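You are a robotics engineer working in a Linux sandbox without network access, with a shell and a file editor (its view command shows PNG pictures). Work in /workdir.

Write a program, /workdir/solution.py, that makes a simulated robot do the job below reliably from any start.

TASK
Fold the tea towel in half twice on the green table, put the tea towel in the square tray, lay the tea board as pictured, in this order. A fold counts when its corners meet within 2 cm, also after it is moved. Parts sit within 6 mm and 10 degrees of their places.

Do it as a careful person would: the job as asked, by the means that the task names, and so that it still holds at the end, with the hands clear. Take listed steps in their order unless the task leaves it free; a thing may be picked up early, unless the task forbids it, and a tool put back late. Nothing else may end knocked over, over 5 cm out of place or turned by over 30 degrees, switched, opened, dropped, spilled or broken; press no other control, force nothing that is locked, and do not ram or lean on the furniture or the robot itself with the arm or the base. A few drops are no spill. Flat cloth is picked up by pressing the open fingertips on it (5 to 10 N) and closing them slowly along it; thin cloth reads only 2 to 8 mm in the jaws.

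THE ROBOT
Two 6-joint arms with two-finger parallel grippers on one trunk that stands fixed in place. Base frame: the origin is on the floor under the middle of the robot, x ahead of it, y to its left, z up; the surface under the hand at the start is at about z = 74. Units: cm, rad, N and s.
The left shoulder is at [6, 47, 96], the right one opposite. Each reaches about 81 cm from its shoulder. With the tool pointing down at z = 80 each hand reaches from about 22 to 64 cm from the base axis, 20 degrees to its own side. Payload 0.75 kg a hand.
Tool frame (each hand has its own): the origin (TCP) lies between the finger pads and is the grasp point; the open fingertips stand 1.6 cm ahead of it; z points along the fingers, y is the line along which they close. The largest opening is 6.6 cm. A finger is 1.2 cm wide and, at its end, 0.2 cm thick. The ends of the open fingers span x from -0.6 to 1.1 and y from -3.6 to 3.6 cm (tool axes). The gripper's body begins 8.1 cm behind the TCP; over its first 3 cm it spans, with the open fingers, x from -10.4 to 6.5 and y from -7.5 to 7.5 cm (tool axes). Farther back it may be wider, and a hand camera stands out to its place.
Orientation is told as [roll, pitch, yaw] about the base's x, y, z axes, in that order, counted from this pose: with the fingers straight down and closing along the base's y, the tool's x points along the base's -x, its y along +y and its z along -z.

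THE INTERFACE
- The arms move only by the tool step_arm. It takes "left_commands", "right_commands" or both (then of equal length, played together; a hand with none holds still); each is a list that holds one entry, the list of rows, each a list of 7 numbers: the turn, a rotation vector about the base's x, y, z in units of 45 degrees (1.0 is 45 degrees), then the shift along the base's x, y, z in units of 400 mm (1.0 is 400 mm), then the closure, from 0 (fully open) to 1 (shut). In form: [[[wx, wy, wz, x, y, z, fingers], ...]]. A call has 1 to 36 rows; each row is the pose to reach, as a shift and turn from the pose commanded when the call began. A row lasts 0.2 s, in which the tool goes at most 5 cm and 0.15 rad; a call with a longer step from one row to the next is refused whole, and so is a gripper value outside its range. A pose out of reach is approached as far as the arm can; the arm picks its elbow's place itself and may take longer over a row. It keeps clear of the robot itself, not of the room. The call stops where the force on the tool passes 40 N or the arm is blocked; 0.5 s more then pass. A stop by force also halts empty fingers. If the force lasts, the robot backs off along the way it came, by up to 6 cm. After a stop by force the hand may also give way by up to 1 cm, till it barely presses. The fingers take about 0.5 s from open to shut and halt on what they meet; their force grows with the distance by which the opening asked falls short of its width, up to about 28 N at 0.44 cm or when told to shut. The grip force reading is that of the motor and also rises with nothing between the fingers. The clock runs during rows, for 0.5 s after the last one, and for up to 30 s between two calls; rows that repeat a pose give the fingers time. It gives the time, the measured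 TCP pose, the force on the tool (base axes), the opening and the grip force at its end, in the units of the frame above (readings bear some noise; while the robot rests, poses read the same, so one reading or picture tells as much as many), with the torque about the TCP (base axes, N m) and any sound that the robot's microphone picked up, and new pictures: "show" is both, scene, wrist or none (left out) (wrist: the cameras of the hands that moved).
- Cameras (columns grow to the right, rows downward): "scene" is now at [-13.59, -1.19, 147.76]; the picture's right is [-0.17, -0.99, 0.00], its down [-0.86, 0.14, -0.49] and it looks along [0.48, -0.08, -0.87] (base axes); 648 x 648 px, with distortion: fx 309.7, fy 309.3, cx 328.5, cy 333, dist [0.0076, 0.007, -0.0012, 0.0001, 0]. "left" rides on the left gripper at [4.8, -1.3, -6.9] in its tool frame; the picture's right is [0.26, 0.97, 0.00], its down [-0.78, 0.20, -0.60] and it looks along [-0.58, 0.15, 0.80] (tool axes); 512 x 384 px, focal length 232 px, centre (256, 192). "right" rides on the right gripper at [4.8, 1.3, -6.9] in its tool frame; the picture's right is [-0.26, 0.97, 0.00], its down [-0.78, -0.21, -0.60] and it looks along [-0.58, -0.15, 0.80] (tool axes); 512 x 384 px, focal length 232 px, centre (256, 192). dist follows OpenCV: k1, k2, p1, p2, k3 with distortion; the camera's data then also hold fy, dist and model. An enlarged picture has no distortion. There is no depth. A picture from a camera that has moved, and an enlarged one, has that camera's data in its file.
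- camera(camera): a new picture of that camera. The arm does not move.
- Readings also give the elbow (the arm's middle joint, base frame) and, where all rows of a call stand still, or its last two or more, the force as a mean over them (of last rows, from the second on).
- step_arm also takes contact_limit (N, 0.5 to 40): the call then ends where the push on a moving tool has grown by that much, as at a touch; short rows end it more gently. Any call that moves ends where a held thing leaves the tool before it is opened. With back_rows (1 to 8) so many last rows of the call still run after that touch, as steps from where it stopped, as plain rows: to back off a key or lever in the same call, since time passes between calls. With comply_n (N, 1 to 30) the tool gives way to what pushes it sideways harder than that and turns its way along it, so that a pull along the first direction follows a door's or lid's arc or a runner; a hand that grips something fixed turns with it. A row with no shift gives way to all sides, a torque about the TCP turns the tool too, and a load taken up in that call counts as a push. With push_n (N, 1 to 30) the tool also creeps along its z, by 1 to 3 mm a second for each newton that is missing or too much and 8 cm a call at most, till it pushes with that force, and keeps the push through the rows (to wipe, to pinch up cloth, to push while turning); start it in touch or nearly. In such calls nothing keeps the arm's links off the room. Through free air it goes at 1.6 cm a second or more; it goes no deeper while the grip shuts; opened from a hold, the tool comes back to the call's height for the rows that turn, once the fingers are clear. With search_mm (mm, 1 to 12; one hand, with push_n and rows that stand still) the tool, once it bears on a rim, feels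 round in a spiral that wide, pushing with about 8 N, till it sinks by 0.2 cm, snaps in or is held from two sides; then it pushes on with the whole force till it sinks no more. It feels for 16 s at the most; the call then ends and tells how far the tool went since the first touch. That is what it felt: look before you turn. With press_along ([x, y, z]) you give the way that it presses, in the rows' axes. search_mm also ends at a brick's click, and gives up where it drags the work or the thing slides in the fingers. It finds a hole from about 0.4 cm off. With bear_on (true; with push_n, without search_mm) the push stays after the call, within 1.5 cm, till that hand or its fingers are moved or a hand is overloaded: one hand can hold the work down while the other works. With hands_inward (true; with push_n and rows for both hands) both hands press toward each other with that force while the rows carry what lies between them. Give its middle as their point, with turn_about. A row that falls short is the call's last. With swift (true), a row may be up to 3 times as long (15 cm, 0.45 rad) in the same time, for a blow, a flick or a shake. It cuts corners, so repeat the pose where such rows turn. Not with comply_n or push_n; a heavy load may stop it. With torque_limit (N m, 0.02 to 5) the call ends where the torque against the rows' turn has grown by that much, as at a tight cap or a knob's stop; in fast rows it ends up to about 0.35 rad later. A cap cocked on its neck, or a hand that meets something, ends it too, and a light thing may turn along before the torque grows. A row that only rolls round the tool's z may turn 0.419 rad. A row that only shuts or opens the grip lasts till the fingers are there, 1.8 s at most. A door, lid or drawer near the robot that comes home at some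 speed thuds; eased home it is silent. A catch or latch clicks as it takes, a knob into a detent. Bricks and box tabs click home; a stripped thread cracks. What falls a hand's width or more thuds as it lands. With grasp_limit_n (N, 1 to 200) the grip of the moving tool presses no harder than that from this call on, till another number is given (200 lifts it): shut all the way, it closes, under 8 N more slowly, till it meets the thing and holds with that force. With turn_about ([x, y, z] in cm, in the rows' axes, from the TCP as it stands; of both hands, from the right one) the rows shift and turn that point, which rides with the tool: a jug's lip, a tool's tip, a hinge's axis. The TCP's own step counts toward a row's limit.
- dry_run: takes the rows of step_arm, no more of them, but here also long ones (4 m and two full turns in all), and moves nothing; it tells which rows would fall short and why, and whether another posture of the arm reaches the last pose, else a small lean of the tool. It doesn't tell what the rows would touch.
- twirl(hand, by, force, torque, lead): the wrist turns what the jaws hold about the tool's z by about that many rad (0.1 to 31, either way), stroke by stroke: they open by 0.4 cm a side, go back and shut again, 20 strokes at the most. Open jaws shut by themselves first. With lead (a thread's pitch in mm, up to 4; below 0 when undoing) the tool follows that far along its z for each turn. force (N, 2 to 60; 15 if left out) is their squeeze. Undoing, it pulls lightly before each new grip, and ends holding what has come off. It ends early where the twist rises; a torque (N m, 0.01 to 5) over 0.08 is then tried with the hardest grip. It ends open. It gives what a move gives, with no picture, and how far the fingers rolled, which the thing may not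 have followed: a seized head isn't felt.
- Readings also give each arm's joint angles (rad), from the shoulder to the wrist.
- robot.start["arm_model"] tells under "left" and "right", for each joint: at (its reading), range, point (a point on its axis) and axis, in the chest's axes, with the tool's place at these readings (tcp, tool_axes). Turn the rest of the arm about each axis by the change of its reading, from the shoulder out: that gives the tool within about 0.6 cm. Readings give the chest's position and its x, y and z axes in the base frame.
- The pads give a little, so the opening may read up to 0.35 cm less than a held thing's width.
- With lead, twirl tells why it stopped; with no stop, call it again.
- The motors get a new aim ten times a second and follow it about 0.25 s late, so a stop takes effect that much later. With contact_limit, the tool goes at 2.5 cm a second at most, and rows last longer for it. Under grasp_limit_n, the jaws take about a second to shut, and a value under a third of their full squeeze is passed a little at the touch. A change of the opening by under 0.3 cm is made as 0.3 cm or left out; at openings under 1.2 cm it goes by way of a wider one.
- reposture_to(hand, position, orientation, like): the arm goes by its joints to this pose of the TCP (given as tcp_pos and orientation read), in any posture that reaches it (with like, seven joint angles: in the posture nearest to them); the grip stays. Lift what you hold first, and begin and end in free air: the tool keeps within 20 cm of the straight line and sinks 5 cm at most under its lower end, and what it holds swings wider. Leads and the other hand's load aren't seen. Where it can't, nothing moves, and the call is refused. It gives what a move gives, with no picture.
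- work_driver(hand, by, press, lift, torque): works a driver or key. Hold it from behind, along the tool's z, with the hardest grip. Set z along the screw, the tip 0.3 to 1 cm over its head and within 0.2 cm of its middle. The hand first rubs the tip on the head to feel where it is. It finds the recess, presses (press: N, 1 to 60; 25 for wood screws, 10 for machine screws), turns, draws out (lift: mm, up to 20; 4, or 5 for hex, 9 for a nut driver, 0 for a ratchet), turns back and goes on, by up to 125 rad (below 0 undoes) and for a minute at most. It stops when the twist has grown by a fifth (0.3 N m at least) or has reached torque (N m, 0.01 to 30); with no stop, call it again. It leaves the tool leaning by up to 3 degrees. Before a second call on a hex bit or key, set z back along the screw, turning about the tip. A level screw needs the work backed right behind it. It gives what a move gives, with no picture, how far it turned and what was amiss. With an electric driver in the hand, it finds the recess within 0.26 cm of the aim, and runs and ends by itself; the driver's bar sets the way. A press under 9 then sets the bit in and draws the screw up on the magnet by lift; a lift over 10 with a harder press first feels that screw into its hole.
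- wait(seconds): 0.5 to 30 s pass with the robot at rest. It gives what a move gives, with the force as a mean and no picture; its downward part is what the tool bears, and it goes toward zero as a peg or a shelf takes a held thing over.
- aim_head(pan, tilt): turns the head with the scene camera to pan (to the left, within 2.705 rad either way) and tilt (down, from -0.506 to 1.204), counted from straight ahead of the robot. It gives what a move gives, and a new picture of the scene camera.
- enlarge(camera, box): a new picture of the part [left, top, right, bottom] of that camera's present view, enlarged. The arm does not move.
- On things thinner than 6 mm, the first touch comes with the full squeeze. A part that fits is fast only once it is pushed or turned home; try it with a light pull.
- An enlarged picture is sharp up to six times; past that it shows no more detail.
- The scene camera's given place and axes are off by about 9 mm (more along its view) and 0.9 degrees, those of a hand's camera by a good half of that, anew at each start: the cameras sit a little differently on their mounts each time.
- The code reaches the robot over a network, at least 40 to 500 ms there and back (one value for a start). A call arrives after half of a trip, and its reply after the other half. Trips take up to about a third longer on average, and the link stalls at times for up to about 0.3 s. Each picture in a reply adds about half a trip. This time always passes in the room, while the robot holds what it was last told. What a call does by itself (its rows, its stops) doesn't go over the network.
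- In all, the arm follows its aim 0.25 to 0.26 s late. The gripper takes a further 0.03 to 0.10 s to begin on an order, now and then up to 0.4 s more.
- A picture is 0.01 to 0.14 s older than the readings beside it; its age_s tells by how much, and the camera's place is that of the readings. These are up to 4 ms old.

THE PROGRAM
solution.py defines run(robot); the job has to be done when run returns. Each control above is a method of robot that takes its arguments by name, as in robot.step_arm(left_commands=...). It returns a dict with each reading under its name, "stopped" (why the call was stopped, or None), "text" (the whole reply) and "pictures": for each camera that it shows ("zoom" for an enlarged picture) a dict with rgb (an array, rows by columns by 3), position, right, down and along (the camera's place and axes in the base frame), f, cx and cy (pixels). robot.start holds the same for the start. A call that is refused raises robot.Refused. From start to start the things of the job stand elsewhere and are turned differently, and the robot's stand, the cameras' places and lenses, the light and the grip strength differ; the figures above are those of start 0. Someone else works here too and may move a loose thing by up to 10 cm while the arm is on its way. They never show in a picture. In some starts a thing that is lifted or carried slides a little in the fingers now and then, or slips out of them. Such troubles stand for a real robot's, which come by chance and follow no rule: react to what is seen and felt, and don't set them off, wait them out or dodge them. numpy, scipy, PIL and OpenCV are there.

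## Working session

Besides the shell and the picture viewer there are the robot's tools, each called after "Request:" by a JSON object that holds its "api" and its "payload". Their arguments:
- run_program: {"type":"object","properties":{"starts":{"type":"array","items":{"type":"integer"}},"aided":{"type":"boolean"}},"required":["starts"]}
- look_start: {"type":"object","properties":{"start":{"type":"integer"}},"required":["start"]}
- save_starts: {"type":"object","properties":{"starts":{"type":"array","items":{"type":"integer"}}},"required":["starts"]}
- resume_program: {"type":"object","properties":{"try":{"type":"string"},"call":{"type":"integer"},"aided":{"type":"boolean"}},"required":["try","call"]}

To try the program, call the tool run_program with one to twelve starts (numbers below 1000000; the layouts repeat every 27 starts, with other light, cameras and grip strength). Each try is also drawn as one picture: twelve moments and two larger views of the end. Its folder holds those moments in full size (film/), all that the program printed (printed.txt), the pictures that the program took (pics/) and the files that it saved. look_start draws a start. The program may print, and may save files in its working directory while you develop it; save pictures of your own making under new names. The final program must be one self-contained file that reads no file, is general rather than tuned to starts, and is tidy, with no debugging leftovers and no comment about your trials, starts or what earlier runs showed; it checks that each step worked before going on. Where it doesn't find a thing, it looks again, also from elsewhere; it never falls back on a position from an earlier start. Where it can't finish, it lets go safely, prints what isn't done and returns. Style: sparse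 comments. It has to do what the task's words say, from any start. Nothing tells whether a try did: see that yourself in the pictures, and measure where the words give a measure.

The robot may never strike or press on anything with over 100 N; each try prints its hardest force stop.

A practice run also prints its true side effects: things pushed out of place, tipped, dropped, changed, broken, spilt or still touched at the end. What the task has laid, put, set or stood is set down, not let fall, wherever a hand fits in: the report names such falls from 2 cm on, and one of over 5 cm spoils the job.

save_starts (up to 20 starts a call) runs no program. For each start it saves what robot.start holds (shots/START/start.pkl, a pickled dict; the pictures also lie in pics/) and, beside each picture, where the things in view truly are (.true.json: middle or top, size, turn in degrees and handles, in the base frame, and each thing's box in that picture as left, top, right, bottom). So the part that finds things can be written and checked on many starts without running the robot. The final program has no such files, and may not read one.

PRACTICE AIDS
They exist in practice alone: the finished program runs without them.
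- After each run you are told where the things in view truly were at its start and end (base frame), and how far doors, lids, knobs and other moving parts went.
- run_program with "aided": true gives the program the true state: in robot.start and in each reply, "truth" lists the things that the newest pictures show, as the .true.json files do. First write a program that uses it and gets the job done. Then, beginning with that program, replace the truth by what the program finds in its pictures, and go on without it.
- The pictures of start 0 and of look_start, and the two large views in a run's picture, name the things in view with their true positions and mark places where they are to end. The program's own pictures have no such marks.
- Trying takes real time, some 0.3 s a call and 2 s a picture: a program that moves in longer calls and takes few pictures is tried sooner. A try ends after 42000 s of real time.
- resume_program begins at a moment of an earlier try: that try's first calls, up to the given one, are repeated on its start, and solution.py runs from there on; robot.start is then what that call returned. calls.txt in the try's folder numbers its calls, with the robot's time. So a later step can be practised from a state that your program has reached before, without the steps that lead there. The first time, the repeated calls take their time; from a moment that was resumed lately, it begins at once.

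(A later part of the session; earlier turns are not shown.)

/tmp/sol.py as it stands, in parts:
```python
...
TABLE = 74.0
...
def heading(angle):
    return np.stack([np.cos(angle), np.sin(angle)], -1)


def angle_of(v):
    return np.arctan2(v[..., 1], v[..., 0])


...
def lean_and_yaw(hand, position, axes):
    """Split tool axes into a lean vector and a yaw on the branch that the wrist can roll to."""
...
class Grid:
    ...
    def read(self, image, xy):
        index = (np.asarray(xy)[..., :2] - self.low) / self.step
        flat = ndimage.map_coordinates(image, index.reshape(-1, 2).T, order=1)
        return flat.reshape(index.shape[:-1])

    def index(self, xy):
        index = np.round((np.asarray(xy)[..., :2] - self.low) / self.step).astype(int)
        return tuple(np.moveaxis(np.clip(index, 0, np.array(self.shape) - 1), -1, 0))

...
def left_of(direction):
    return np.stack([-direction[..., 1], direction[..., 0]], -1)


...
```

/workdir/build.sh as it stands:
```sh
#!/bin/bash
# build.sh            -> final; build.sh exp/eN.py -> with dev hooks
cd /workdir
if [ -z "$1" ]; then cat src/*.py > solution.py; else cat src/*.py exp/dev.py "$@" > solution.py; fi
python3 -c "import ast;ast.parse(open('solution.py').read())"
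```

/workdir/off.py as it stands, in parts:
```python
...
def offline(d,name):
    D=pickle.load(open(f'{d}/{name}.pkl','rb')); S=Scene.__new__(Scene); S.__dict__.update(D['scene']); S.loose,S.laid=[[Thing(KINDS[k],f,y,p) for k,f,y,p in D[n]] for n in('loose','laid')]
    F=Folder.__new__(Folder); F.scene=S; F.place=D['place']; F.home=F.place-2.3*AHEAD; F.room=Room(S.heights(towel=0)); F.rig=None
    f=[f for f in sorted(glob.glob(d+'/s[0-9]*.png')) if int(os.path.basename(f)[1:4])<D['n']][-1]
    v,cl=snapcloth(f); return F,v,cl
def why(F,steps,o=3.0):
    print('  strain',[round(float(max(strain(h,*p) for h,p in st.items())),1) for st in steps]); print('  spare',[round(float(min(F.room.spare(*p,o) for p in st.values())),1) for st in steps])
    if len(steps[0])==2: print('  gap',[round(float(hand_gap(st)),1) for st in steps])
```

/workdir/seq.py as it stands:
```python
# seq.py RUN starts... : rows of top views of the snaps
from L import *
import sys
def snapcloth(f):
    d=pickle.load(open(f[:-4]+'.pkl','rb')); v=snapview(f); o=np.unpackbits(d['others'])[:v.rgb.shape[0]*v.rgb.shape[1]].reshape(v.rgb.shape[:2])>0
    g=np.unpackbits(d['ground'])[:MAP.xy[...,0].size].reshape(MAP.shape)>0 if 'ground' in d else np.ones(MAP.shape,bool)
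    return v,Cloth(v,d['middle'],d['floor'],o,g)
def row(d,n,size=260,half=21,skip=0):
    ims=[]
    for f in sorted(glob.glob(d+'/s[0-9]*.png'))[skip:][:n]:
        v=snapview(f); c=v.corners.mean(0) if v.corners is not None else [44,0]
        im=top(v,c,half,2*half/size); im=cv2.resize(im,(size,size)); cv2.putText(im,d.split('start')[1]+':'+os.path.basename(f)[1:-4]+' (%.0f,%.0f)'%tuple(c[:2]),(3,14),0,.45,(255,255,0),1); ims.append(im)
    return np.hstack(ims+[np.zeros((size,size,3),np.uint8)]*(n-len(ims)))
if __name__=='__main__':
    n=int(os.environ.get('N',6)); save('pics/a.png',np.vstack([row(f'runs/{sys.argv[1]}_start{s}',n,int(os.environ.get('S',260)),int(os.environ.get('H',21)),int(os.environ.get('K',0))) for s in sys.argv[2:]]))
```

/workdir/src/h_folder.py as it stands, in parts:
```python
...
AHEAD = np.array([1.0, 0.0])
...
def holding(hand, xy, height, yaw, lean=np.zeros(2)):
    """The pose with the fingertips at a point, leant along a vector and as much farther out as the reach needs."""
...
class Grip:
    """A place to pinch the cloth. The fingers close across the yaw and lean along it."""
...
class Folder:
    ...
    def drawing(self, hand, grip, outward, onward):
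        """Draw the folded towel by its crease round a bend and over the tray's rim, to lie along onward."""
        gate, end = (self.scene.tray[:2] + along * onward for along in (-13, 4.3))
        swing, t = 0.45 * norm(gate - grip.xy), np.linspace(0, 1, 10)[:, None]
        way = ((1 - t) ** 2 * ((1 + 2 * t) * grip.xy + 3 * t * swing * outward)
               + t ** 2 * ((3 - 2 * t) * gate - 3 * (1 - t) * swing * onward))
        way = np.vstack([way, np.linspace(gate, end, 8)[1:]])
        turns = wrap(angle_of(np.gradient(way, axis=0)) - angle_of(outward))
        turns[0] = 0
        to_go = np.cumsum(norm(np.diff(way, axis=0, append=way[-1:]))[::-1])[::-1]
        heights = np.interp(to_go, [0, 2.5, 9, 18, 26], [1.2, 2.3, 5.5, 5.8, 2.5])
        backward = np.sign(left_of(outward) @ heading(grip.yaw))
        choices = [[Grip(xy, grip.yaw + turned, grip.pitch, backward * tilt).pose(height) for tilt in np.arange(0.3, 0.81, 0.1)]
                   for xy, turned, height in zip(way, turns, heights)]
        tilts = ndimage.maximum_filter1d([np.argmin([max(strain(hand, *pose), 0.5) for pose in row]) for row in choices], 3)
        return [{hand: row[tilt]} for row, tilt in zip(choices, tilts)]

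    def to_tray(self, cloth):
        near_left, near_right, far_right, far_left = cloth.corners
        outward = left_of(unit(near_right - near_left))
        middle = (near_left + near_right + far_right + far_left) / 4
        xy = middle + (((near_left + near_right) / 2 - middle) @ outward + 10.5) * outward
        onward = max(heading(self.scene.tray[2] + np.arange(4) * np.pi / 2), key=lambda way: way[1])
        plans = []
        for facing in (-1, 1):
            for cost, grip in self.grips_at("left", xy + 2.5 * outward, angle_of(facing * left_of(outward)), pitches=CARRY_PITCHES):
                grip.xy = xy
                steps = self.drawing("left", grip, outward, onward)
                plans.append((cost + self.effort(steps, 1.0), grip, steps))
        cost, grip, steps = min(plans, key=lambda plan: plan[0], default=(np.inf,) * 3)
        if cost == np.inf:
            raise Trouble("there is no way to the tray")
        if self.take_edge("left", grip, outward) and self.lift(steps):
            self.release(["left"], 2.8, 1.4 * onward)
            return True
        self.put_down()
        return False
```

```bash
cd /workdir && cat src/g_cloth.py exp/t3.py exp/e18.py exp/dev.py off.py t.py r.sh
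```

```text
# ---------------------------------------------------------------- seeing the towel

TOWEL = 28.5
CHECK = 3.45
PACE = 0.25


def printed(u, v):
    """How dark the checks are at places on the towel, counted from its white corner."""
    first, second = (np.clip(0.5 + (0.775 - np.abs((w + 0.45) % CHECK - CHECK / 2)) / 0.2, 0, 1) for w in (u, v))
    return first + second + 1.2 * first * second


def standardised(samples):
    return unit(samples - samples.mean(-1, keepdims=True))


def patch(along, across, step=0.2):
    return Grid((along[0], across[0]), (along[1] + 0.01, across[1] + 0.01), step).xy.reshape(-1, 2)


def left_of(direction):
    return np.stack([-direction[..., 1], direction[..., 0]], -1)


def crossing(first, second):
    """Where two lines meet, each given as a point and a normal."""
    return np.linalg.solve([first[1], second[1]], [first[0] @ first[1], second[0] @ second[1]])


class Cloth:
    """The towel seen from above: its outline, counter-clockwise, and where that is hem and corner."""

    def __init__(self, view, centre, floor, others, ground):
        self.grid = grid = Grid(centre[:2] - 30, centre[:2] + 30, 0.1)
        red, light, blue = np.moveaxis(grid.rectify(view, view.levels, floor + 0.1), -1, 0)
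        self.ink = blue - red - light
        self.mask = towel_patch(view, grid, others, ground[MAP.index(grid.xy)], floor + 0.1)
        if not self.mask.any():
            raise Trouble("the towel is not in sight")
        contours = cv2.findContours(np.uint8(self.mask.T), cv2.RETR_EXTERNAL, cv2.CHAIN_APPROX_NONE)[0]
        points = grid.low + grid.step * max(contours, key=len)[::-1, 0]
        points = ndimage.gaussian_filter1d(points, 1.5, axis=0, mode="wrap")
        way = np.cumsum(norm(points - np.roll(points, 1, 0)))
        self.outline = np.stack([np.interp(np.arange(way[0], way[-1], PACE), way, v) for v in points.T], 1)
        self.tangents = unit(ndimage.gaussian_filter1d(self.outline, 1 / PACE, axis=0, order=1, mode="wrap"))
        self.middle = grid.xy[self.mask].mean(0)

    def likeness(self, origins, directions, points, patterns):
        """How well patches laid at origins along directions match each pattern, at best over small turns and shifts."""
        best = -1.0
        for angle in (-0.14, -0.07, 0.0, 0.07, 0.14):
            along = heading(angle_of(directions) + angle)[:, None]
            for shift in (-0.15, 0.0, 0.15):
                xy = origins[:, None] + points[:, :1] * along + (points[:, 1:] + shift) * left_of(along)
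                seen = sample(self.ink, (xy - self.grid.low)[..., ::-1] / self.grid.step)
                best = np.maximum(best, standardised(seen) @ standardised(patterns).T)
        return best

    @cached_property
    def hems(self):
        """For each point of the outline, its likeness to the towel's white hem and to its blue one."""
        points = patch((-1.9, 1.9), (0.15, 2.95))
        u, v = points.T
        patterns = [printed(u + phase, depth) for depth in (v, TOWEL - v) for phase in np.arange(16) * CHECK / 16]
        return self.likeness(self.outline, self.tangents, points, np.array(patterns)).reshape(-1, 2, 16).max(-1)

    @cached_property
    def tips(self):
        """The outline's sharp points as (index, turn of the outline there, likeness to a corner of the towel)."""
        arm = int(2.2 / PACE)
        onward, back = (unit(np.roll(self.outline, -k, 0) - self.outline) for k in (arm, -arm))
        bend = wrap(angle_of(onward) - angle_of(-back))
        index = np.flatnonzero((bend > 0.7) & (bend == ndimage.maximum_filter1d(bend, 2 * arm + 1, mode="wrap")))
        points = patch((0.15, 3.0), (0.15, 3.0))
        u, v = points.T
        patterns = np.array([printed(a, b) for a in (u, TOWEL - u) for b in (v, TOWEL - v)])
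        along = heading(angle_of(onward + back)[index] - np.pi / 4)
        match = np.max([self.likeness(self.outline[index] + shift * along, along, points, patterns)
                        for shift in (-0.3, -0.15, 0.0)], (0, 2))
        return list(zip(index, bend[index], match))

    def pairs(self):
        """Pairs of outline points to lift the towel by, the best first: (worth, first, second, known to be taut).

        Points on a hem are better than points on a fold, and best if they lie on the same hem.
        """
        count, likeness, kind = len(self.outline), self.hems.max(1), self.hems.argmax(1)
        corners, tips = (np.array([index for index, _, match in self.tips if match > least], int) for least in (0.9, 0.72))
        cramped = 4 - np.min(cdist(self.outline, self.outline[tips]), 1, initial=4)
        first, second = np.mgrid[:count:2, :count:2].reshape(2, -1)
        chord, steps = self.outline[second] - self.outline[first], (second - first) % count
        length, hem = norm(chord), np.clip((likeness - 0.72) / 0.18, 0, 1)
        askew = sum(np.abs(wrap(angle_of(self.tangents[index]) - angle_of(chord))) for index in (first, second))
        hemmed = np.cumsum(np.tile(likeness > 0.85, 2)) * PACE
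        hemmed = hemmed[first + steps] - hemmed[first]
        same = ((kind[first] == kind[second]) & (steps * PACE < 27)
                & np.all((corners - first[:, None]) % count > steps[:, None], 1))
        straight = np.clip(1.2 - askew, 0, 1)
        alone = 5 * hem - 1.2 * cramped
        worth = (0.5 * np.minimum(length, 41 - length) + alone[first] + alone[second]
                 + same * hem[first] * hem[second] * (3 + straight * (5 + 0.3 * np.minimum(hemmed, 20))))
        worth[(length < 9) | (length > 26) | (2 * steps > count)] = -np.inf
        taut = same & (straight == 1) & (hemmed > length - 2)
        while worth.max(initial=-np.inf) > -np.inf:
            best = np.argmax(worth)
            yield worth[best], first[best], second[best], taut[best]
            worth[np.abs(first - first[best]) + np.abs(second - second[best]) < 2.5 / PACE] = -np.inf

    def side(self, outward, low=-0.35, high=0.35):
        """A line along part of the side that faces a direction, as a point and its outward normal."""
        ahead, aside = self.outline @ outward, self.outline @ left_of(outward)
        share = (aside - aside.min()) / np.ptp(aside) - 0.5
        facing = (share > low) & (share < high) & (self.tangents @ left_of(outward) > 0.7)
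        points = self.outline[facing & (ahead > np.max(ahead[facing], initial=-np.inf) - 3)]
        if len(points) < 6:
            raise Trouble("the towel has no straight side")
        dx, dy, x, y = cv2.fitLine(np.float32(points), cv2.DIST_L1, 0, 0.01, 0.01)[:, 0].astype(float)
        normal = np.array([dy, -dx])
        return np.array([x, y]), normal * np.sign(normal @ outward)

    @cached_property
    def corners(self):
        """Where the four sides meet: near left, near right, far right, far left."""
        yaw = wrap(4 * enclosing_box(self.outline)[0][2]) / 4
        sides = [self.side(heading(yaw + quarter * np.pi / 2)) for quarter in (1, 2, 3, 0)]
        return np.array([crossing(sides[k], sides[(k + 1) % 4]) for k in range(4)])

    def flaws(self, width, length):
        """How far the sides differ from a rectangle's, how far the outline strays, and the worst lack at a corner."""
        corners = self.corners
        sides = np.roll(corners, -1, 0) - corners
        inside = np.min([(self.outline - corner) @ left_of(unit(side)) for corner, side in zip(corners, sides)], 0)
        lack = [norm(self.outline - corner).min() for corner in corners]
        return norm(sides) - [width, length, width, length], np.abs(inside).max(), max(lack)

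    def stripe_edge(self, point, along, inward):
        """The border between two stripes nearest to a point of the hem."""
        shifts = np.arange(-0.7, 0.71, 0.05)
        xy = point + shifts[:, None, None] * along + np.arange(0.6, 4, 0.1)[:, None] * inward
        ahead, behind = (self.grid.read(self.ink, xy + way * along).mean(1) for way in (0.15, -0.15))
        return point + shifts[np.argmax(np.abs(ahead - behind))] * along

    def middle_line(self):
        """The middles of the left and the right side, and the direction from the one to the other."""
        near_left, near_right, far_right, far_left = self.corners
        across = unit(near_right + far_right - near_left - far_left)
        middles = []
        for near, far, inward in ((near_left, far_left, across), (near_right, far_right, -across)):
            middle = self.stripe_edge((near + far) / 2, unit(far - near), inward)
            rim = self.outline[np.argmin(norm(self.outline - middle))]
            middles.append(middle + ((rim - middle) @ inward) * inward)
        return middles, across
def fingers(rig,h):
    p,a=rig.pose(h); o=rig.opening(h)/2
    return np.round([p+a@(PAD+[0,s*o,0])-[0,0,TABLE] for s in (1,-1)],2).tolist()
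def watch_folder(detail=False):
    trace(Folder,'spread_by_one','stretch','trail','put_down','fold_once','fold_again','to_tray','lies_flat','take_edge')
    def wrapm(name,after,before=None):
        f=getattr(Folder,name)
        def g(self,*a,**k):
            if before: before(self,*a)
            r=f(self,*a,**k); after(self,r,*a); return r
        setattr(Folder,name,g)
    def after_pinch(self,r,grips,*a):
        log(f'#{self.rig.robot.n} t={self.rig.robot.t} pinch',r,[(h,g.xy,round(np.degrees(g.yaw)),round(np.degrees(g.pitch)),'tip-aim',self.tips(h)-at(g.xy,TABLE),self.rig.opening(h)) for h,g in grips.items()])
    wrapm('pinch',after_pinch)
    def after_plan(self,r,cloth): log('   plan',round(float(next(cloth.pairs())[0]),1),r and r[1:])
    wrapm('plan_spreading',after_plan)
    if detail:
        def mid(self): 
            hs=[h for h in HANDS if self.tips(h)[2]<TABLE+25] or HANDS; return np.mean([self.tips(h) for h in hs],0)
        def sn(self,tag): m=mid(self); snap(self.rig,m[:2],tag,13,max(TABLE,m[2]-6))
        def after_follow(self,r,steps):
            log('      follow',r,[(h,self.tips(h)-[0,0,TABLE],'err',self.rig.position(h)-p[0]) for h,p in steps[-1].items()])
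            if len(steps)>1: sn(self,'f')
        wrapm('follow',after_follow)
        wrapm('press',lambda self,r,grips,*a:log('      pressed',[(h,self.tips(h)-at(g.xy,TABLE)) for h,g in grips.items()]))
        wrapm('take_edge',lambda self,r,hand,grip,o:(log('   edge',grip,fingers(self.rig,hand)),sn(self,'edge')))
    def look(self,points,margin=3.0,floor=TABLE):
        rig=self.rig; view=rig.look("scene",at(points,floor),margin); t=rig.robot.truth.get('tea towel',{})
        n=f's{rig.robot.n:03d}'; cv2.imwrite(n+'.png',view.rgb[...,::-1]); tr=towel_truth(rig) if t else None
        pickle.dump(dict(f=view.f,centre=view.centre,position=view.position,axes=view.axes,green=view.green,corners=tr,floor=floor,ground=np.packbits(self.scene.ground),middle=(np.min(points,0)+np.max(points,0))/2,others=np.packbits(grown(self.scene.pixels_of_things(view),3))),open(n+'.pkl','wb'))
        log(f'#{rig.robot.n} t={rig.robot.t} rt={time.time()-_t0:.0f} SNAP',None if tr is None else np.round(tr-[0,0,TABLE],1).tolist(),'top',t.get('top_z'))
        return Cloth(view,(np.min(points,0)+np.max(points,0))/2,floor,grown(self.scene.pixels_of_things(view),3),self.scene.ground)
    Folder.look=look
def flaws(cl,w,l):
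    try: log('   flaws',cl.flaws(w,l),'corners',cl.corners.tolist() and np.round(cl.corners,1).tolist())
    except Trouble as e: log('   flaws',e)
def mism(rig):
    c=towel_truth(rig); return np.round(np.sort(cdist(c,c)[np.triu_indices(4,1)]),1).tolist()
def resume(robot,path,detail=True):
    d=pickle.load(open(path,'rb')); robot,rig,scene=load_state(robot,path); watch_folder(detail)
    F=Folder.__new__(Folder); F.rig,F.scene,F.porter=rig,scene,Porter(rig,scene); F.place=d['place']; F.home=F.place-2.3*AHEAD; F.room=Room(scene.heights(towel=0))
    return robot,rig,scene,F
SRC='/workdir/runs/032_start14/h1.pkl'
def run(robot):
    f0=Folder.follow
    robot,rig,scene,F=resume(robot,SRC,False)
    def follow(steps,**k):
        if len(steps[0])==2 and len(steps)>=3:
            for part in ([steps[:3],steps[3:]] if k.get('speed')==1.8 else [steps]):
                r=f0(F,part,**k); t=F.tips('left'); log('  tips',t-[0,0,TABLE]); snap(rig,t[:2],'w',5,t[2]-1,'left')
            return r
        if len(steps)>10:
            for part in (steps[:7],steps[7:10],steps[10:13],steps[13:]):
                r=f0(F,part,**k); t=F.tips('left'); log('  tips',t-[0,0,TABLE]); snap(rig,t[:2],'d',15)
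            return r
        return f0(F,steps,**k)
    F.follow=follow
    p0=F.take_ridge; e0=F.take_edge
    def tr(g):
        r=p0(g); log('ridge',fingers(rig,'left')); snap(rig,F.tips('left')[:2],'shut',5,TABLE,'left'); return r
    def te(*a):
        r=e0(*a); log(a[1]); snap(rig,F.tips('left')[:2],'edge',15); return r
    F.take_ridge=tr; F.take_edge=te
    try:
        cl=F.look(MAP.outline(scene.towel)); F.fold_again(cl); cl=F.look(F.place+SQUARE*24); print(mism(rig)); flaws(cl,14.2,14.2)
        save_state(rig,scene,'h2',place=F.place)
        F.to_tray(cl); snap(rig,scene.tray[:2],'tray',14); print('tray',mism(rig))
    except Exception: log(traceback.format_exc()); print('crash')


import pickle, time, sys
np.set_printoptions(linewidth=200,suppress=True,precision=2)
_log=open('log.txt','w'); _t0=time.time()
def log(*a): print(*a,file=_log,flush=True)
class Spy:
    def __init__(s,robot): s._r=robot; s.start=robot.start; s.Refused=robot.Refused; s.n=0; s.truth={}; s.t=0; s._note(robot.start)
    def _note(s,r):
        s.t=r.get('time_s',s.t)
        if r.get('truth'):
            s.things=r['truth']; s.truth.update({t['name']:t for t in r['truth']})
    def __getattr__(s,k):
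        f=getattr(s._r,k)
        def g(**kw):
            r=f(**kw); s.n+=1; s._note(r)
            if r.get('stopped'): log('   [call',s.n,'stopped]',r['stopped'][:90])
            return r
        return g
def say(rig,h,tag=''):
    l=rig.reading; p,R=rig.pose(h)
    log(f'#{rig.robot.n} t={rig.robot.t} rt={time.time()-_t0:.0f}',tag,h,p,lean_and_yaw(h,p,R),'F',l[h+'_ft_force'],'open',l[h+'_opening'],l[h+'_grip_force'])
_adj=adjust
def adjust(rig,s,b):
    b,m=_adj(rig,s,b); log('adjust',b,[c[0][0] for c in s],m); return b,m
def dump_cal(rig,board,**kw):
    pickle.dump(dict(errors=rig.errors,head=rig.head_errors,board=board,mount=rig.mount,lens=rig.lens['scene'].__dict__,**kw),open('calib.pkl','wb'))
import functools, traceback
def trace(cls,*names):
    for name in names:
        def wrapit(f,name=name):
            @functools.wraps(f)
            def g(self,*a,**k):
                def sh(x):
                    if isinstance(x,Thing): return f'{x.kind.name}{x.foot}y{x.yaw:.2f}p{x.proof:.2f}'
                    if isinstance(x,Kind): return x.name
                    if isinstance(x,Cloth): return ''
                    if isinstance(x,Plan): return f'<{x.hand} c{x.cost:.1f} l{np.degrees(x.lean):.0f} {np.degrees(x.taking):.0f}>{np.degrees(x.setting):.0f}>'
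                    if isinstance(x,np.ndarray): return str(x) if x.size<9 else '.'
                    if isinstance(x,(tuple,list)): return '('+','.join(map(sh,x))+')'
                    if callable(x): return 'f'
                    if isinstance(x,float): return f'{x:.2f}'
                    return str(x)[:60]
                rb=self.rig.robot; pre=' '.join(map(sh,a)); n0=rb.n
                r=f(self,*a,**k)
                log(f'#{n0}-{rb.n} t={rb.t} rt={time.time()-_t0:.0f} {name} {pre} -> {sh(r)}')
                return r
            return g
        setattr(cls,name,wrapit(getattr(cls,name)))
def begin(robot):
    robot=Spy(robot); rig=Rig(robot); rig.park(); rig.aim_head(-0.08,0.87); pano=rig.raw_panorama(); board=calibrate(rig,pano)
    scene=Scene(rig,board,rig.calibrated('scene',pano)); dump_cal(rig,board,pano=pano.__dict__)
    log('scene',board,scene.tray,[(t.kind.name,t.foot[:2],round(t.proof,2)) for t in scene.loose])
    b=robot.truth.get('bamboo tea board'); robot.gauge=np.array(b['centre'][:2])-board[:2] if b else np.zeros(2); log('gauge',robot.gauge)
    return robot,rig,scene
KN={'cup stand':'cup stand','cup':'celadon cup','pot':'small clay pot','infuser':'steel infuser','lid':'clay lid'}
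def true_of(rig,scene,kind,foot):
    T=[t for t in getattr(rig.robot,'things',[]) if t['name']==KN[kind.name]]
    if not T: return None
    t=min(T,key=lambda t:norm(np.array(t['centre'][:2])-foot[:2]))
    return np.r_[np.array(t['centre'][:2])-rig.robot.gauge,t['foot_top_z'][0]],t.get('tilt')
def watch_porter():
    trace(Porter,'approach','take','carry','lay','set_aside','search')
    for name in ('observe','in_hand'):
        def w(f,name=name):
            def g(self,hand,a,*b):
                r=f(self,hand,a,*b); kind=a if b else a.kind; exp=b[0] if b else a.foot; got=r if b else (r.foot if r else None)
                t=true_of(self.rig,self.scene,kind,exp)
                log(f'   #{self.rig.robot.n} {name} {kind.name} exp',exp,'seen-exp',None if got is None else got-exp,'true-exp',t and t[0]-exp,'tilt',t and t[1],'' if b or not r else f'proof {r.proof:.2f} yaw {r.yaw:.2f}','open',self.rig.opening(hand))
                return r
            return g
        setattr(Porter,name,w(getattr(Porter,name)))
    def wg(f):
        def g(self,hand,position=None,axes=None,opening=None,**k):
            r=f(self,hand,position,axes,opening,**k)
            if position is not None: log('      go',position,'err',self.position(hand)-position)
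            return r
        return g
    Rig.go=wg(Rig.go)
def final_report(rig,scene):
    rig.park(); rig.look('scene',at(scene.board,TABLE),22); T=rig.robot.things
    b=[t for t in T if 'tea board' in t['name']][0]; B=np.array([*b['centre'][:2],np.radians(b['yaw'])])
    for t in T:
        if t['name'] in KN.values():
            p=(np.array(t['centre'][:2])-B[:2])@rz(B[2])[:2,:2]; R=np.vstack([POT_RING,STAND_RINGS]); d=(p-R)[np.argmin(norm(p-R))]
            log('FINAL',t['name'],d,'off %.2f'%norm(d),t['foot_top_z'],'tilt',t['tilt'],'yaw',t['yaw']-b['yaw'] if 'pot' in t['name'] else '')
def save_state(rig,scene,name='state',**kw):
    d=dict(rig={k:v for k,v in rig.__dict__.items() if k not in('robot','reading','lens')},lens={k:dict(rgb=v.rgb,f=v.f,centre=v.centre,position=v.position,axes=v.axes) for k,v in rig.lens.items()},
      scene={k:v for k,v in scene.__dict__.items() if k not in('rig','view','loose','laid')},loose=[(KINDS.index(t.kind),t.foot,t.yaw,t.proof) for t in scene.loose],laid=[(KINDS.index(t.kind),t.foot,t.yaw,t.proof) for t in scene.laid],gauge=rig.robot.gauge,n=rig.robot.n,**kw)
    rig.reading=rig.robot.wait(seconds=0.5); d['n']=rig.robot.n
    pickle.dump(d,open(name+'.pkl','wb')); log('STATE',name,'call',rig.robot.n,'t',rig.robot.t)
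def load_state(robot,path):
    d=pickle.load(open(path,'rb')); robot=Spy(robot); robot.n=d['n']; robot.gauge=d['gauge']
    rig=Rig.__new__(Rig); rig.__dict__.update(d['rig']); rig.robot=robot; rig.reading=robot.start; rig.lens={k:View(**v) for k,v in d['lens'].items()}
    scene=Scene.__new__(Scene); scene.__dict__.update(d['scene']); scene.rig=rig
    scene.loose,scene.laid=[[Thing(KINDS[k],f,y,p) for k,f,y,p in d[n]] for n in('loose','laid')]
    return robot,rig,scene
def towel_truth(rig):
    t=rig.robot.truth['tea towel']; return np.array(t['own_corners'])-at(rig.robot.gauge,0.)
def snap(rig,c,tag='',margin=21,z=TABLE,cam='scene'):
    v=rig.look(cam,at(c,z),margin); t=rig.robot.truth.get('tea towel',{})
    cv2.imwrite(f's{rig.robot.n:03d}_{tag}.png',v.rgb[...,::-1]); pickle.dump(dict(f=v.f,centre=v.centre,position=v.position,axes=v.axes,green=v.green,corners=towel_truth(rig)),open(f's{rig.robot.n:03d}_{tag}.pkl','wb'))
    log(f'#{rig.robot.n} t={rig.robot.t} rt={time.time()-_t0:.0f} SNAP {tag}',np.round(towel_truth(rig),1).tolist(),'open',t.get('lies_open'),'top',t.get('top_z'),'jaws',[rig.opening(h) for h in HANDS]); return v
from seq import *
class R0:
    n=0;t=0
def offline(d,name):
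    D=pickle.load(open(f'{d}/{name}.pkl','rb')); S=Scene.__new__(Scene); S.__dict__.update(D['scene']); S.loose,S.laid=[[Thing(KINDS[k],f,y,p) for k,f,y,p in D[n]] for n in('loose','laid')]
    F=Folder.__new__(Folder); F.scene=S; F.place=D['place']; F.home=F.place-2.3*AHEAD; F.room=Room(S.heights(towel=0)); F.rig=None
    f=[f for f in sorted(glob.glob(d+'/s[0-9]*.png')) if int(os.path.basename(f)[1:4])<D['n']][-1]
    v,cl=snapcloth(f); return F,v,cl
def why(F,steps,o=3.0):
    print('  strain',[round(float(max(strain(h,*p) for h,p in st.items())),1) for st in steps]); print('  spare',[round(float(min(F.room.spare(*p,o) for p in st.values())),1) for st in steps])
    if len(steps[0])==2: print('  gap',[round(float(hand_gap(st)),1) for st in steps])
from off import *
F,v,cl=offline('runs/032_start14','h1')
print([(t.kind.name,t.foot[:2]) for t in F.scene.loose])
for pitch in CARRY_PITCHES:
    g=Grip(np.array([47.5,-2.]),-np.pi/2,pitch); st=F.drawing('left',g,AHEAD,heading(1.6)); print(pitch); why(F,st,1.0)
g={'left':Grip(np.array([41,4.]),-np.pi/2),'right':Grip(np.array([41,-6.]),np.pi/2)}
a,b=F.quartering(g,10,F.place+[6,-2]); why(F,a+b,1.)
#!/bin/bash
# show the newest run: log + montage of snaps
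d=$(ls -d runs/[0-9]* | sort | tail -1); n=$(basename $d); date +%H:%M; ./lg.sh ${n%_start*} ${n#*_start}; python3 mont.py pics/a.png ${1:-3} ${2:-450} $(ls $d/s[0-9]*.png | tail -n +${3:-2})
```

```bash
cd /workdir && python3 - <<'E'
import re
s=open('src/h_folder.py').read()
a=s.index("        backward = np.sign(left_of(outward) @ heading(grip.yaw))\n        choices")
b=s.index("    def to_tray")
s=s[:a]+'''        backs = np.interp(to_go, [20, to_go[0]], [0.55, 0.3])
        return [{hand: holding(hand, xy, height + 0.3, grip.yaw + turned, -back * heading(angle_of(outward) + turned))}
                for xy, turned, height, back in zip(way, turns, heights, backs)]

'''+s[b:]
open('src/h_folder.py','w').write(s)
E
./build.sh && cat > t.py <<'E'
from off import *
F,v,cl=offline('runs/032_start14','h1')
print([(t.kind.name,t.foot[:2]) for t in F.scene.loose], F.place, F.scene.tray)
for xy in ([47.5,-2.],[45,1.]):
    g=Grip(np.array(xy),-np.pi/2,0.5); st=F.drawing('left',g,AHEAD,heading(1.6)); why(F,st,1.0)
    for s in st: print(s['left'][0]-[0,0,TABLE],lean_and_yaw('left',*s['left']))
E
python3 t.py; sed -n 1,200p src/d_scene.py
```

```text
[('pot', array([ 72.04, -35.28])), ('cup stand', array([36.04, 23.64])), ('cup stand', array([28.28, 20.88])), ('cup stand', array([31.96, 32.12])), ('cup', array([33.56, 41.6 ])), ('cup', array([40.76, 32.96])), ('cup', array([41.28, 40.36])), ('infuser', array([64.12, 11.08])), ('lid', array([ 63.  , -40.96]))] [43.2  0. ] [56.71 32.77  1.6 ]
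  strain [0.5, 0.5, 0.5, 0.5, 0.5, 0.6, 0.5, 0.5, 0.0, 0.0, 0.0, 0.0, 0.0, 0.0, 0.0, 0.0, 0.0]
  spare [16.3, 12.7, 9.5, 5.5, 3.5, 1.9, 1.1, 0.7, 0.7, 1.4, 2.8, 4.2, 5.9, 6.3, 3.9, 1.5, -0.5]
[47.41 -1.8   4.46] [-0.42 -0.06 -1.57]
[50.64 -1.2   4.43] [-0.54 -0.09 -1.31]
[53.16  0.11  4.36] [-0.62 -0.11 -0.97]
[55.02  2.    4.29] [-0.64 -0.12 -0.63]
[56.29  4.34  4.25] [-0.61 -0.12 -0.37]
[57.1   7.08  4.23] [-0.57 -0.09 -0.19]
[57.55 10.15  4.22] [-0.53 -0.04 -0.08]
[57.75 13.48  4.87] [-0.51  0.01 -0.01]
[57.68 17.04  6.29] [-0.54 -0.01  0.02]
[57.57 20.63  7.44] [-0.55 -0.02  0.03]
[57.5  23.1   7.36] [-0.55 -0.02  0.03]
[57.42 25.57  7.28] [-0.55 -0.02  0.03]
[57.35 28.04  7.19] [-0.55 -0.02  0.03]
[57.28 30.51  6.38] [-0.55 -0.02  0.03]
[57.21 32.98  5.17] [-0.55 -0.02  0.03]
[57.14 35.45  3.95] [-0.55 -0.02  0.03]
[57.06 37.92  2.86] [-0.55 -0.02  0.03]
  strain [0.5, 0.5, 0.5, 0.6, 0.6, 0.6, 0.6, 0.6, 0.1, 0.0, 0.0, 0.0, 0.0, 0.0, 0.0, 0.0, 0.0]
  spare [17.1, 13.9, 11.1, 7.1, 3.9, 1.9, 0.7, -0.1, 0.7, 0.9, 2.8, 4.2, 5.9, 6.3, 3.9, 1.5, -0.5]
[45.11  0.95  4.47] [-0.27  0.07 -1.57]
[48.23  1.46  4.46] [-0.39  0.04 -1.36]
[50.86  2.55  4.42] [-0.48  0.01 -1.1 ]
[53.01  4.12  4.37] [-0.53  0.   -0.84]
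[54.69  6.12  4.31] [-0.55 -0.   -0.59]
[55.95  8.47  4.27] [-0.54  0.01 -0.39]
[56.85 11.14  4.23] [-0.53  0.02 -0.24]
[57.42 14.07  5.13] [-0.51  0.06 -0.13]
[57.62 17.29  6.4 ] [-0.54  0.02 -0.04]
[57.58 20.62  7.44] [-0.55 -0.01  0.01]
[57.5  23.1   7.36] [-0.55 -0.02  0.03]
[57.42 25.57  7.28] [-0.55 -0.02  0.03]
[57.35 28.04  7.19] [-0.55 -0.02  0.03]
[57.28 30.51  6.38] [-0.55 -0.02  0.03]
[57.21 32.98  5.17] [-0.55 -0.02  0.03]
[57.14 35.45  3.95] [-0.55 -0.02  0.03]
[57.06 37.92  2.86] [-0.55 -0.02  0.03]


# ---------------------------------------------------------------- what stands where

TRAY_SIZE = np.array([21.5, 21.5])
TRAY_FLOOR, TRAY_RIM, BOARD_RIM = TABLE + 0.5, TABLE + 3.0, TABLE + 2.2
SQUARE = np.array([[1.0, 1.0], [-1.0, 1.0], [-1.0, -1.0], [1.0, -1.0]]) / 2
FOLDING_SIZE = np.array([36.0, 33.0])
MAP = Grid(*WORK_AREA, 0.4)


def within(place, size, xy):
    return np.all(np.abs((xy[..., :2] - place[:2]) @ rz(place[2])[:2, :2]) <= size / 2, -1)


def enclosing_box(points):
    """Place (x, y, yaw) and size of the least rectangle round some points, with its shorter side first."""
    centre, size, degrees = cv2.minAreaRect(np.float32(points))
    return np.append(centre, np.radians(degrees + 90 * (size[0] > size[1]))), np.sort(size)


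def wooden_box(view, size):
    grid = Grid(*WORK_AREA, 0.15)
    wood = grown(shrunk(grid.rectify(view, view.tones["wood"], TABLE + 1.3) > 0.5, 1), 1)
    labels, _ = ndimage.label(grown(wood, 3))
    for label in np.flatnonzero(np.bincount(labels[wood]) * grid.step ** 2 > 100):
        place, sides = enclosing_box(grid.outline(wood & (labels == label)))
        if np.all((sides > size - 1.5) & (sides < size + 3.5)):
            return place
    return None


def towel_patch(view, grid, others, ground, z):
    """The cells that the towel covers: its checks, and the white between them."""
    cloth, blue, navy, lit = (ground & (grid.rectify(view, view.tones[tone] * ~others, z) > 0.5)
                              for tone in ("cloth", "blue", "navy", "lit"))
    checked = np.min([grid.ring_mean(mask, 0, 4.5) for mask in (navy, blue & ~navy & lit, cloth & ~blue)], 0)
    if checked.max() < 0.07:
        return np.zeros(grid.shape, bool)
    speck = 0.25 / grid.step
    near = grid.distance_to(grown(shrunk(blue, speck), speck)) < 2.2
    labels, _ = ndimage.label(near & shrunk(grown(cloth, speck), speck))
    totals = np.bincount(labels[checked > checked.max() / 2])
    return ndimage.binary_fill_holes(labels == 1 + np.argmax(totals[1:]))


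class Scene:
    """The board, the tray, the tea things, the towel and whatever else is in the way, as last seen."""

    def __init__(self, rig, board, view):
        self.rig, self.board, self.tray = rig, board, None
        self.board_box = wooden_box(view, BOARD_SIZE)
        self.loose, self.laid = [], []
        self.study(view)

    def survey(self):
        self.rig.park()
        self.study(self.rig.calibrated("scene", self.rig.raw_panorama()))

    def study(self, view):
        self.view = view
        self.follow_board(wooden_box(view, BOARD_SIZE))
        tray = wooden_box(view, TRAY_SIZE)
        self.tray = self.tray if tray is None else tray
        if self.tray is None:
            raise Trouble("the tray is not in sight")
        self.loose = []
        known = self.spot(view, *WORK_AREA)
        self.ground = self.table_top(view)
        self.towel = towel_patch(view, MAP, known, self.ground, TABLE + 0.3)
        for place, size, top in ((self.board, BOARD_SIZE, BOARD_RIM), (self.tray, TRAY_SIZE, TRAY_RIM)):
            box = on_board(place, SQUARE * (size + 0.6))
            known |= fill_hull(np.zeros(known.shape, np.uint8), view.project(np.r_[at(box, TABLE), at(box, top)])) > 0
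        self.map_clutter(view, known)

    def follow_board(self, box):
        if box is None or self.board_box is None:
            return
        turned = wrap(2 * (box[2] - self.board_box[2])) / 2
        if norm(box[:2] - self.board_box[:2]) > 0.4 or abs(turned) > 0.03:
            motion = np.append(box[:2], turned)
            for thing in self.laid:
                thing.foot = on_board(motion, thing.foot - at(self.board_box, 0.0))
                thing.yaw += turned
            self.board = np.append(on_board(motion, self.board[:2] - self.board_box[:2]), self.board[2] + turned)
            self.board_box = box

    def missing(self, kind):
        return kind.count - sum(thing.kind is kind for thing in self.loose + self.laid)

    def pixels_of_things(self, view):
        pixels = np.zeros(view.rgb.shape[:2], bool)
        for thing in self.laid + self.loose:
            pixels |= silhouette(view, thing) > 0
        return pixels

    def spot(self, view, low, high):
        """Add the things that a view shows and that are not known yet; gives the pixels of all known ones."""
        known = self.pixels_of_things(view)
        found = [thing for kind in KINDS if self.missing(kind) for thing in find(view, kind, low, high, TABLE)]
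        for thing in found:
            thing.proof -= 0.15 * (thing.kind is LID)
        for thing in sorted(found, key=lambda thing: -thing.proof):
            pixels = silhouette(view, thing) > 0
            if thing.proof > 0.6 and self.missing(thing.kind) and known[pixels].mean() < 0.5:
                rim = thing.kind.rims[0][1]
                raised = at(view.on_plane(view.project(thing.foot + rim * UP), DECK + rim), DECK)
                if within(self.board, BOARD_SIZE, raised):
                    thing.foot = raised
                self.loose.append(thing)
                known |= pixels
        return grown(known, 3)

    def table_top(self, view):
        green = shrunk(MAP.rectify(view, view.tones["green"] * view.tones["lit"], TABLE) > 0.5, 2)
        labels, _ = ndimage.label(green)
        green &= np.bincount(labels[green], minlength=labels.max() + 1)[labels] > 300
        top = np.argwhere(grown(green, 2) | within(self.board, BOARD_SIZE, MAP.xy))[:, ::-1]
        return fill_hull(np.zeros(MAP.shape, np.uint8), top) > 0

    def map_clutter(self, view, known):
        """The heights of unknown things, as far as their silhouettes allow."""
        strange = np.float32(grown(shrunk((view.tones["green"] == 0) & ~known, 2), 2))
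        column = shrunk(self.ground, 3) & (MAP.rectify(view, view.tones["seen"], TABLE) > 0.5)
        rise = np.zeros(MAP.shape)
        for height in np.arange(0.3, 16):
            column &= MAP.rectify(view, 1 - strange, TABLE + height) < 0.5
            rise += column
        self.clutter = TABLE + np.where(grown(self.towel, 2), 0, np.where(rise > 15, 30, np.minimum(rise, 8)))

    def floor(self, xy):
        if within(self.board, BOARD_SIZE, xy):
            return DECK
        return TRAY_FLOOR if within(self.tray, TRAY_SIZE, xy) else TABLE

    def heights(self, without=(), towel=4.0):
        heights = np.maximum(self.clutter, TABLE + self.towel * np.minimum(0.5 + MAP.distance_to(~self.towel), towel))
        for place, size, rim, floor in ((self.board, BOARD_SIZE, BOARD_RIM, DECK),
                                        (self.tray, TRAY_SIZE, TRAY_RIM, TRAY_FLOOR)):
            level = np.where(within(place, size - 1.8, MAP.xy), floor, rim)
            heights = np.maximum(heights, level * within(place, size, MAP.xy))
        for thing in self.loose + self.laid:
            if thing not in without:
                heights = np.maximum(heights, np.maximum(body_heights(thing), limb_heights(thing)))
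        return heights

    def folding_place(self):
        """The middle of the patch of table that suits both hands best and needs the least clearing."""
        window = tuple(int(side / MAP.step) | 1 for side in FOLDING_SIZE[::-1])
        blocked = (self.heights(self.loose, towel=0) > TABLE) | ~self.ground
        cost = 300 * (1 - cv2.blur(np.float32(~blocked), window, borderType=cv2.BORDER_CONSTANT))
        cost += 0.2 * np.abs(MAP.xy[..., 0] - 44) + 0.1 * np.abs(MAP.xy[..., 1])
        for thing in self.loose:
            cost += 0.5 * within(at(thing.foot, 0.0), FOLDING_SIZE + 2 * thing.kind.span, MAP.xy)
        return MAP.peak(-cv2.GaussianBlur(cost, (0, 0), 1.5))


def body_heights(thing):
    radii, heights = np.array(thing.kind.outline[::-1]).T
    widest = np.argmax(radii) + 1
    distance = norm(MAP.xy - thing.foot[:2])
    return (thing.foot[2] + np.interp(distance, radii[:widest], heights[:widest])) * (distance < radii.max())


def limb_heights(thing):
    limbs = thing.kind is POT and within(np.append(thing.foot[:2], thing.yaw), np.array([13.0, 1.2]), MAP.xy)
    return (thing.foot[2] + 5.3) * limbs * np.ones(MAP.shape)
```

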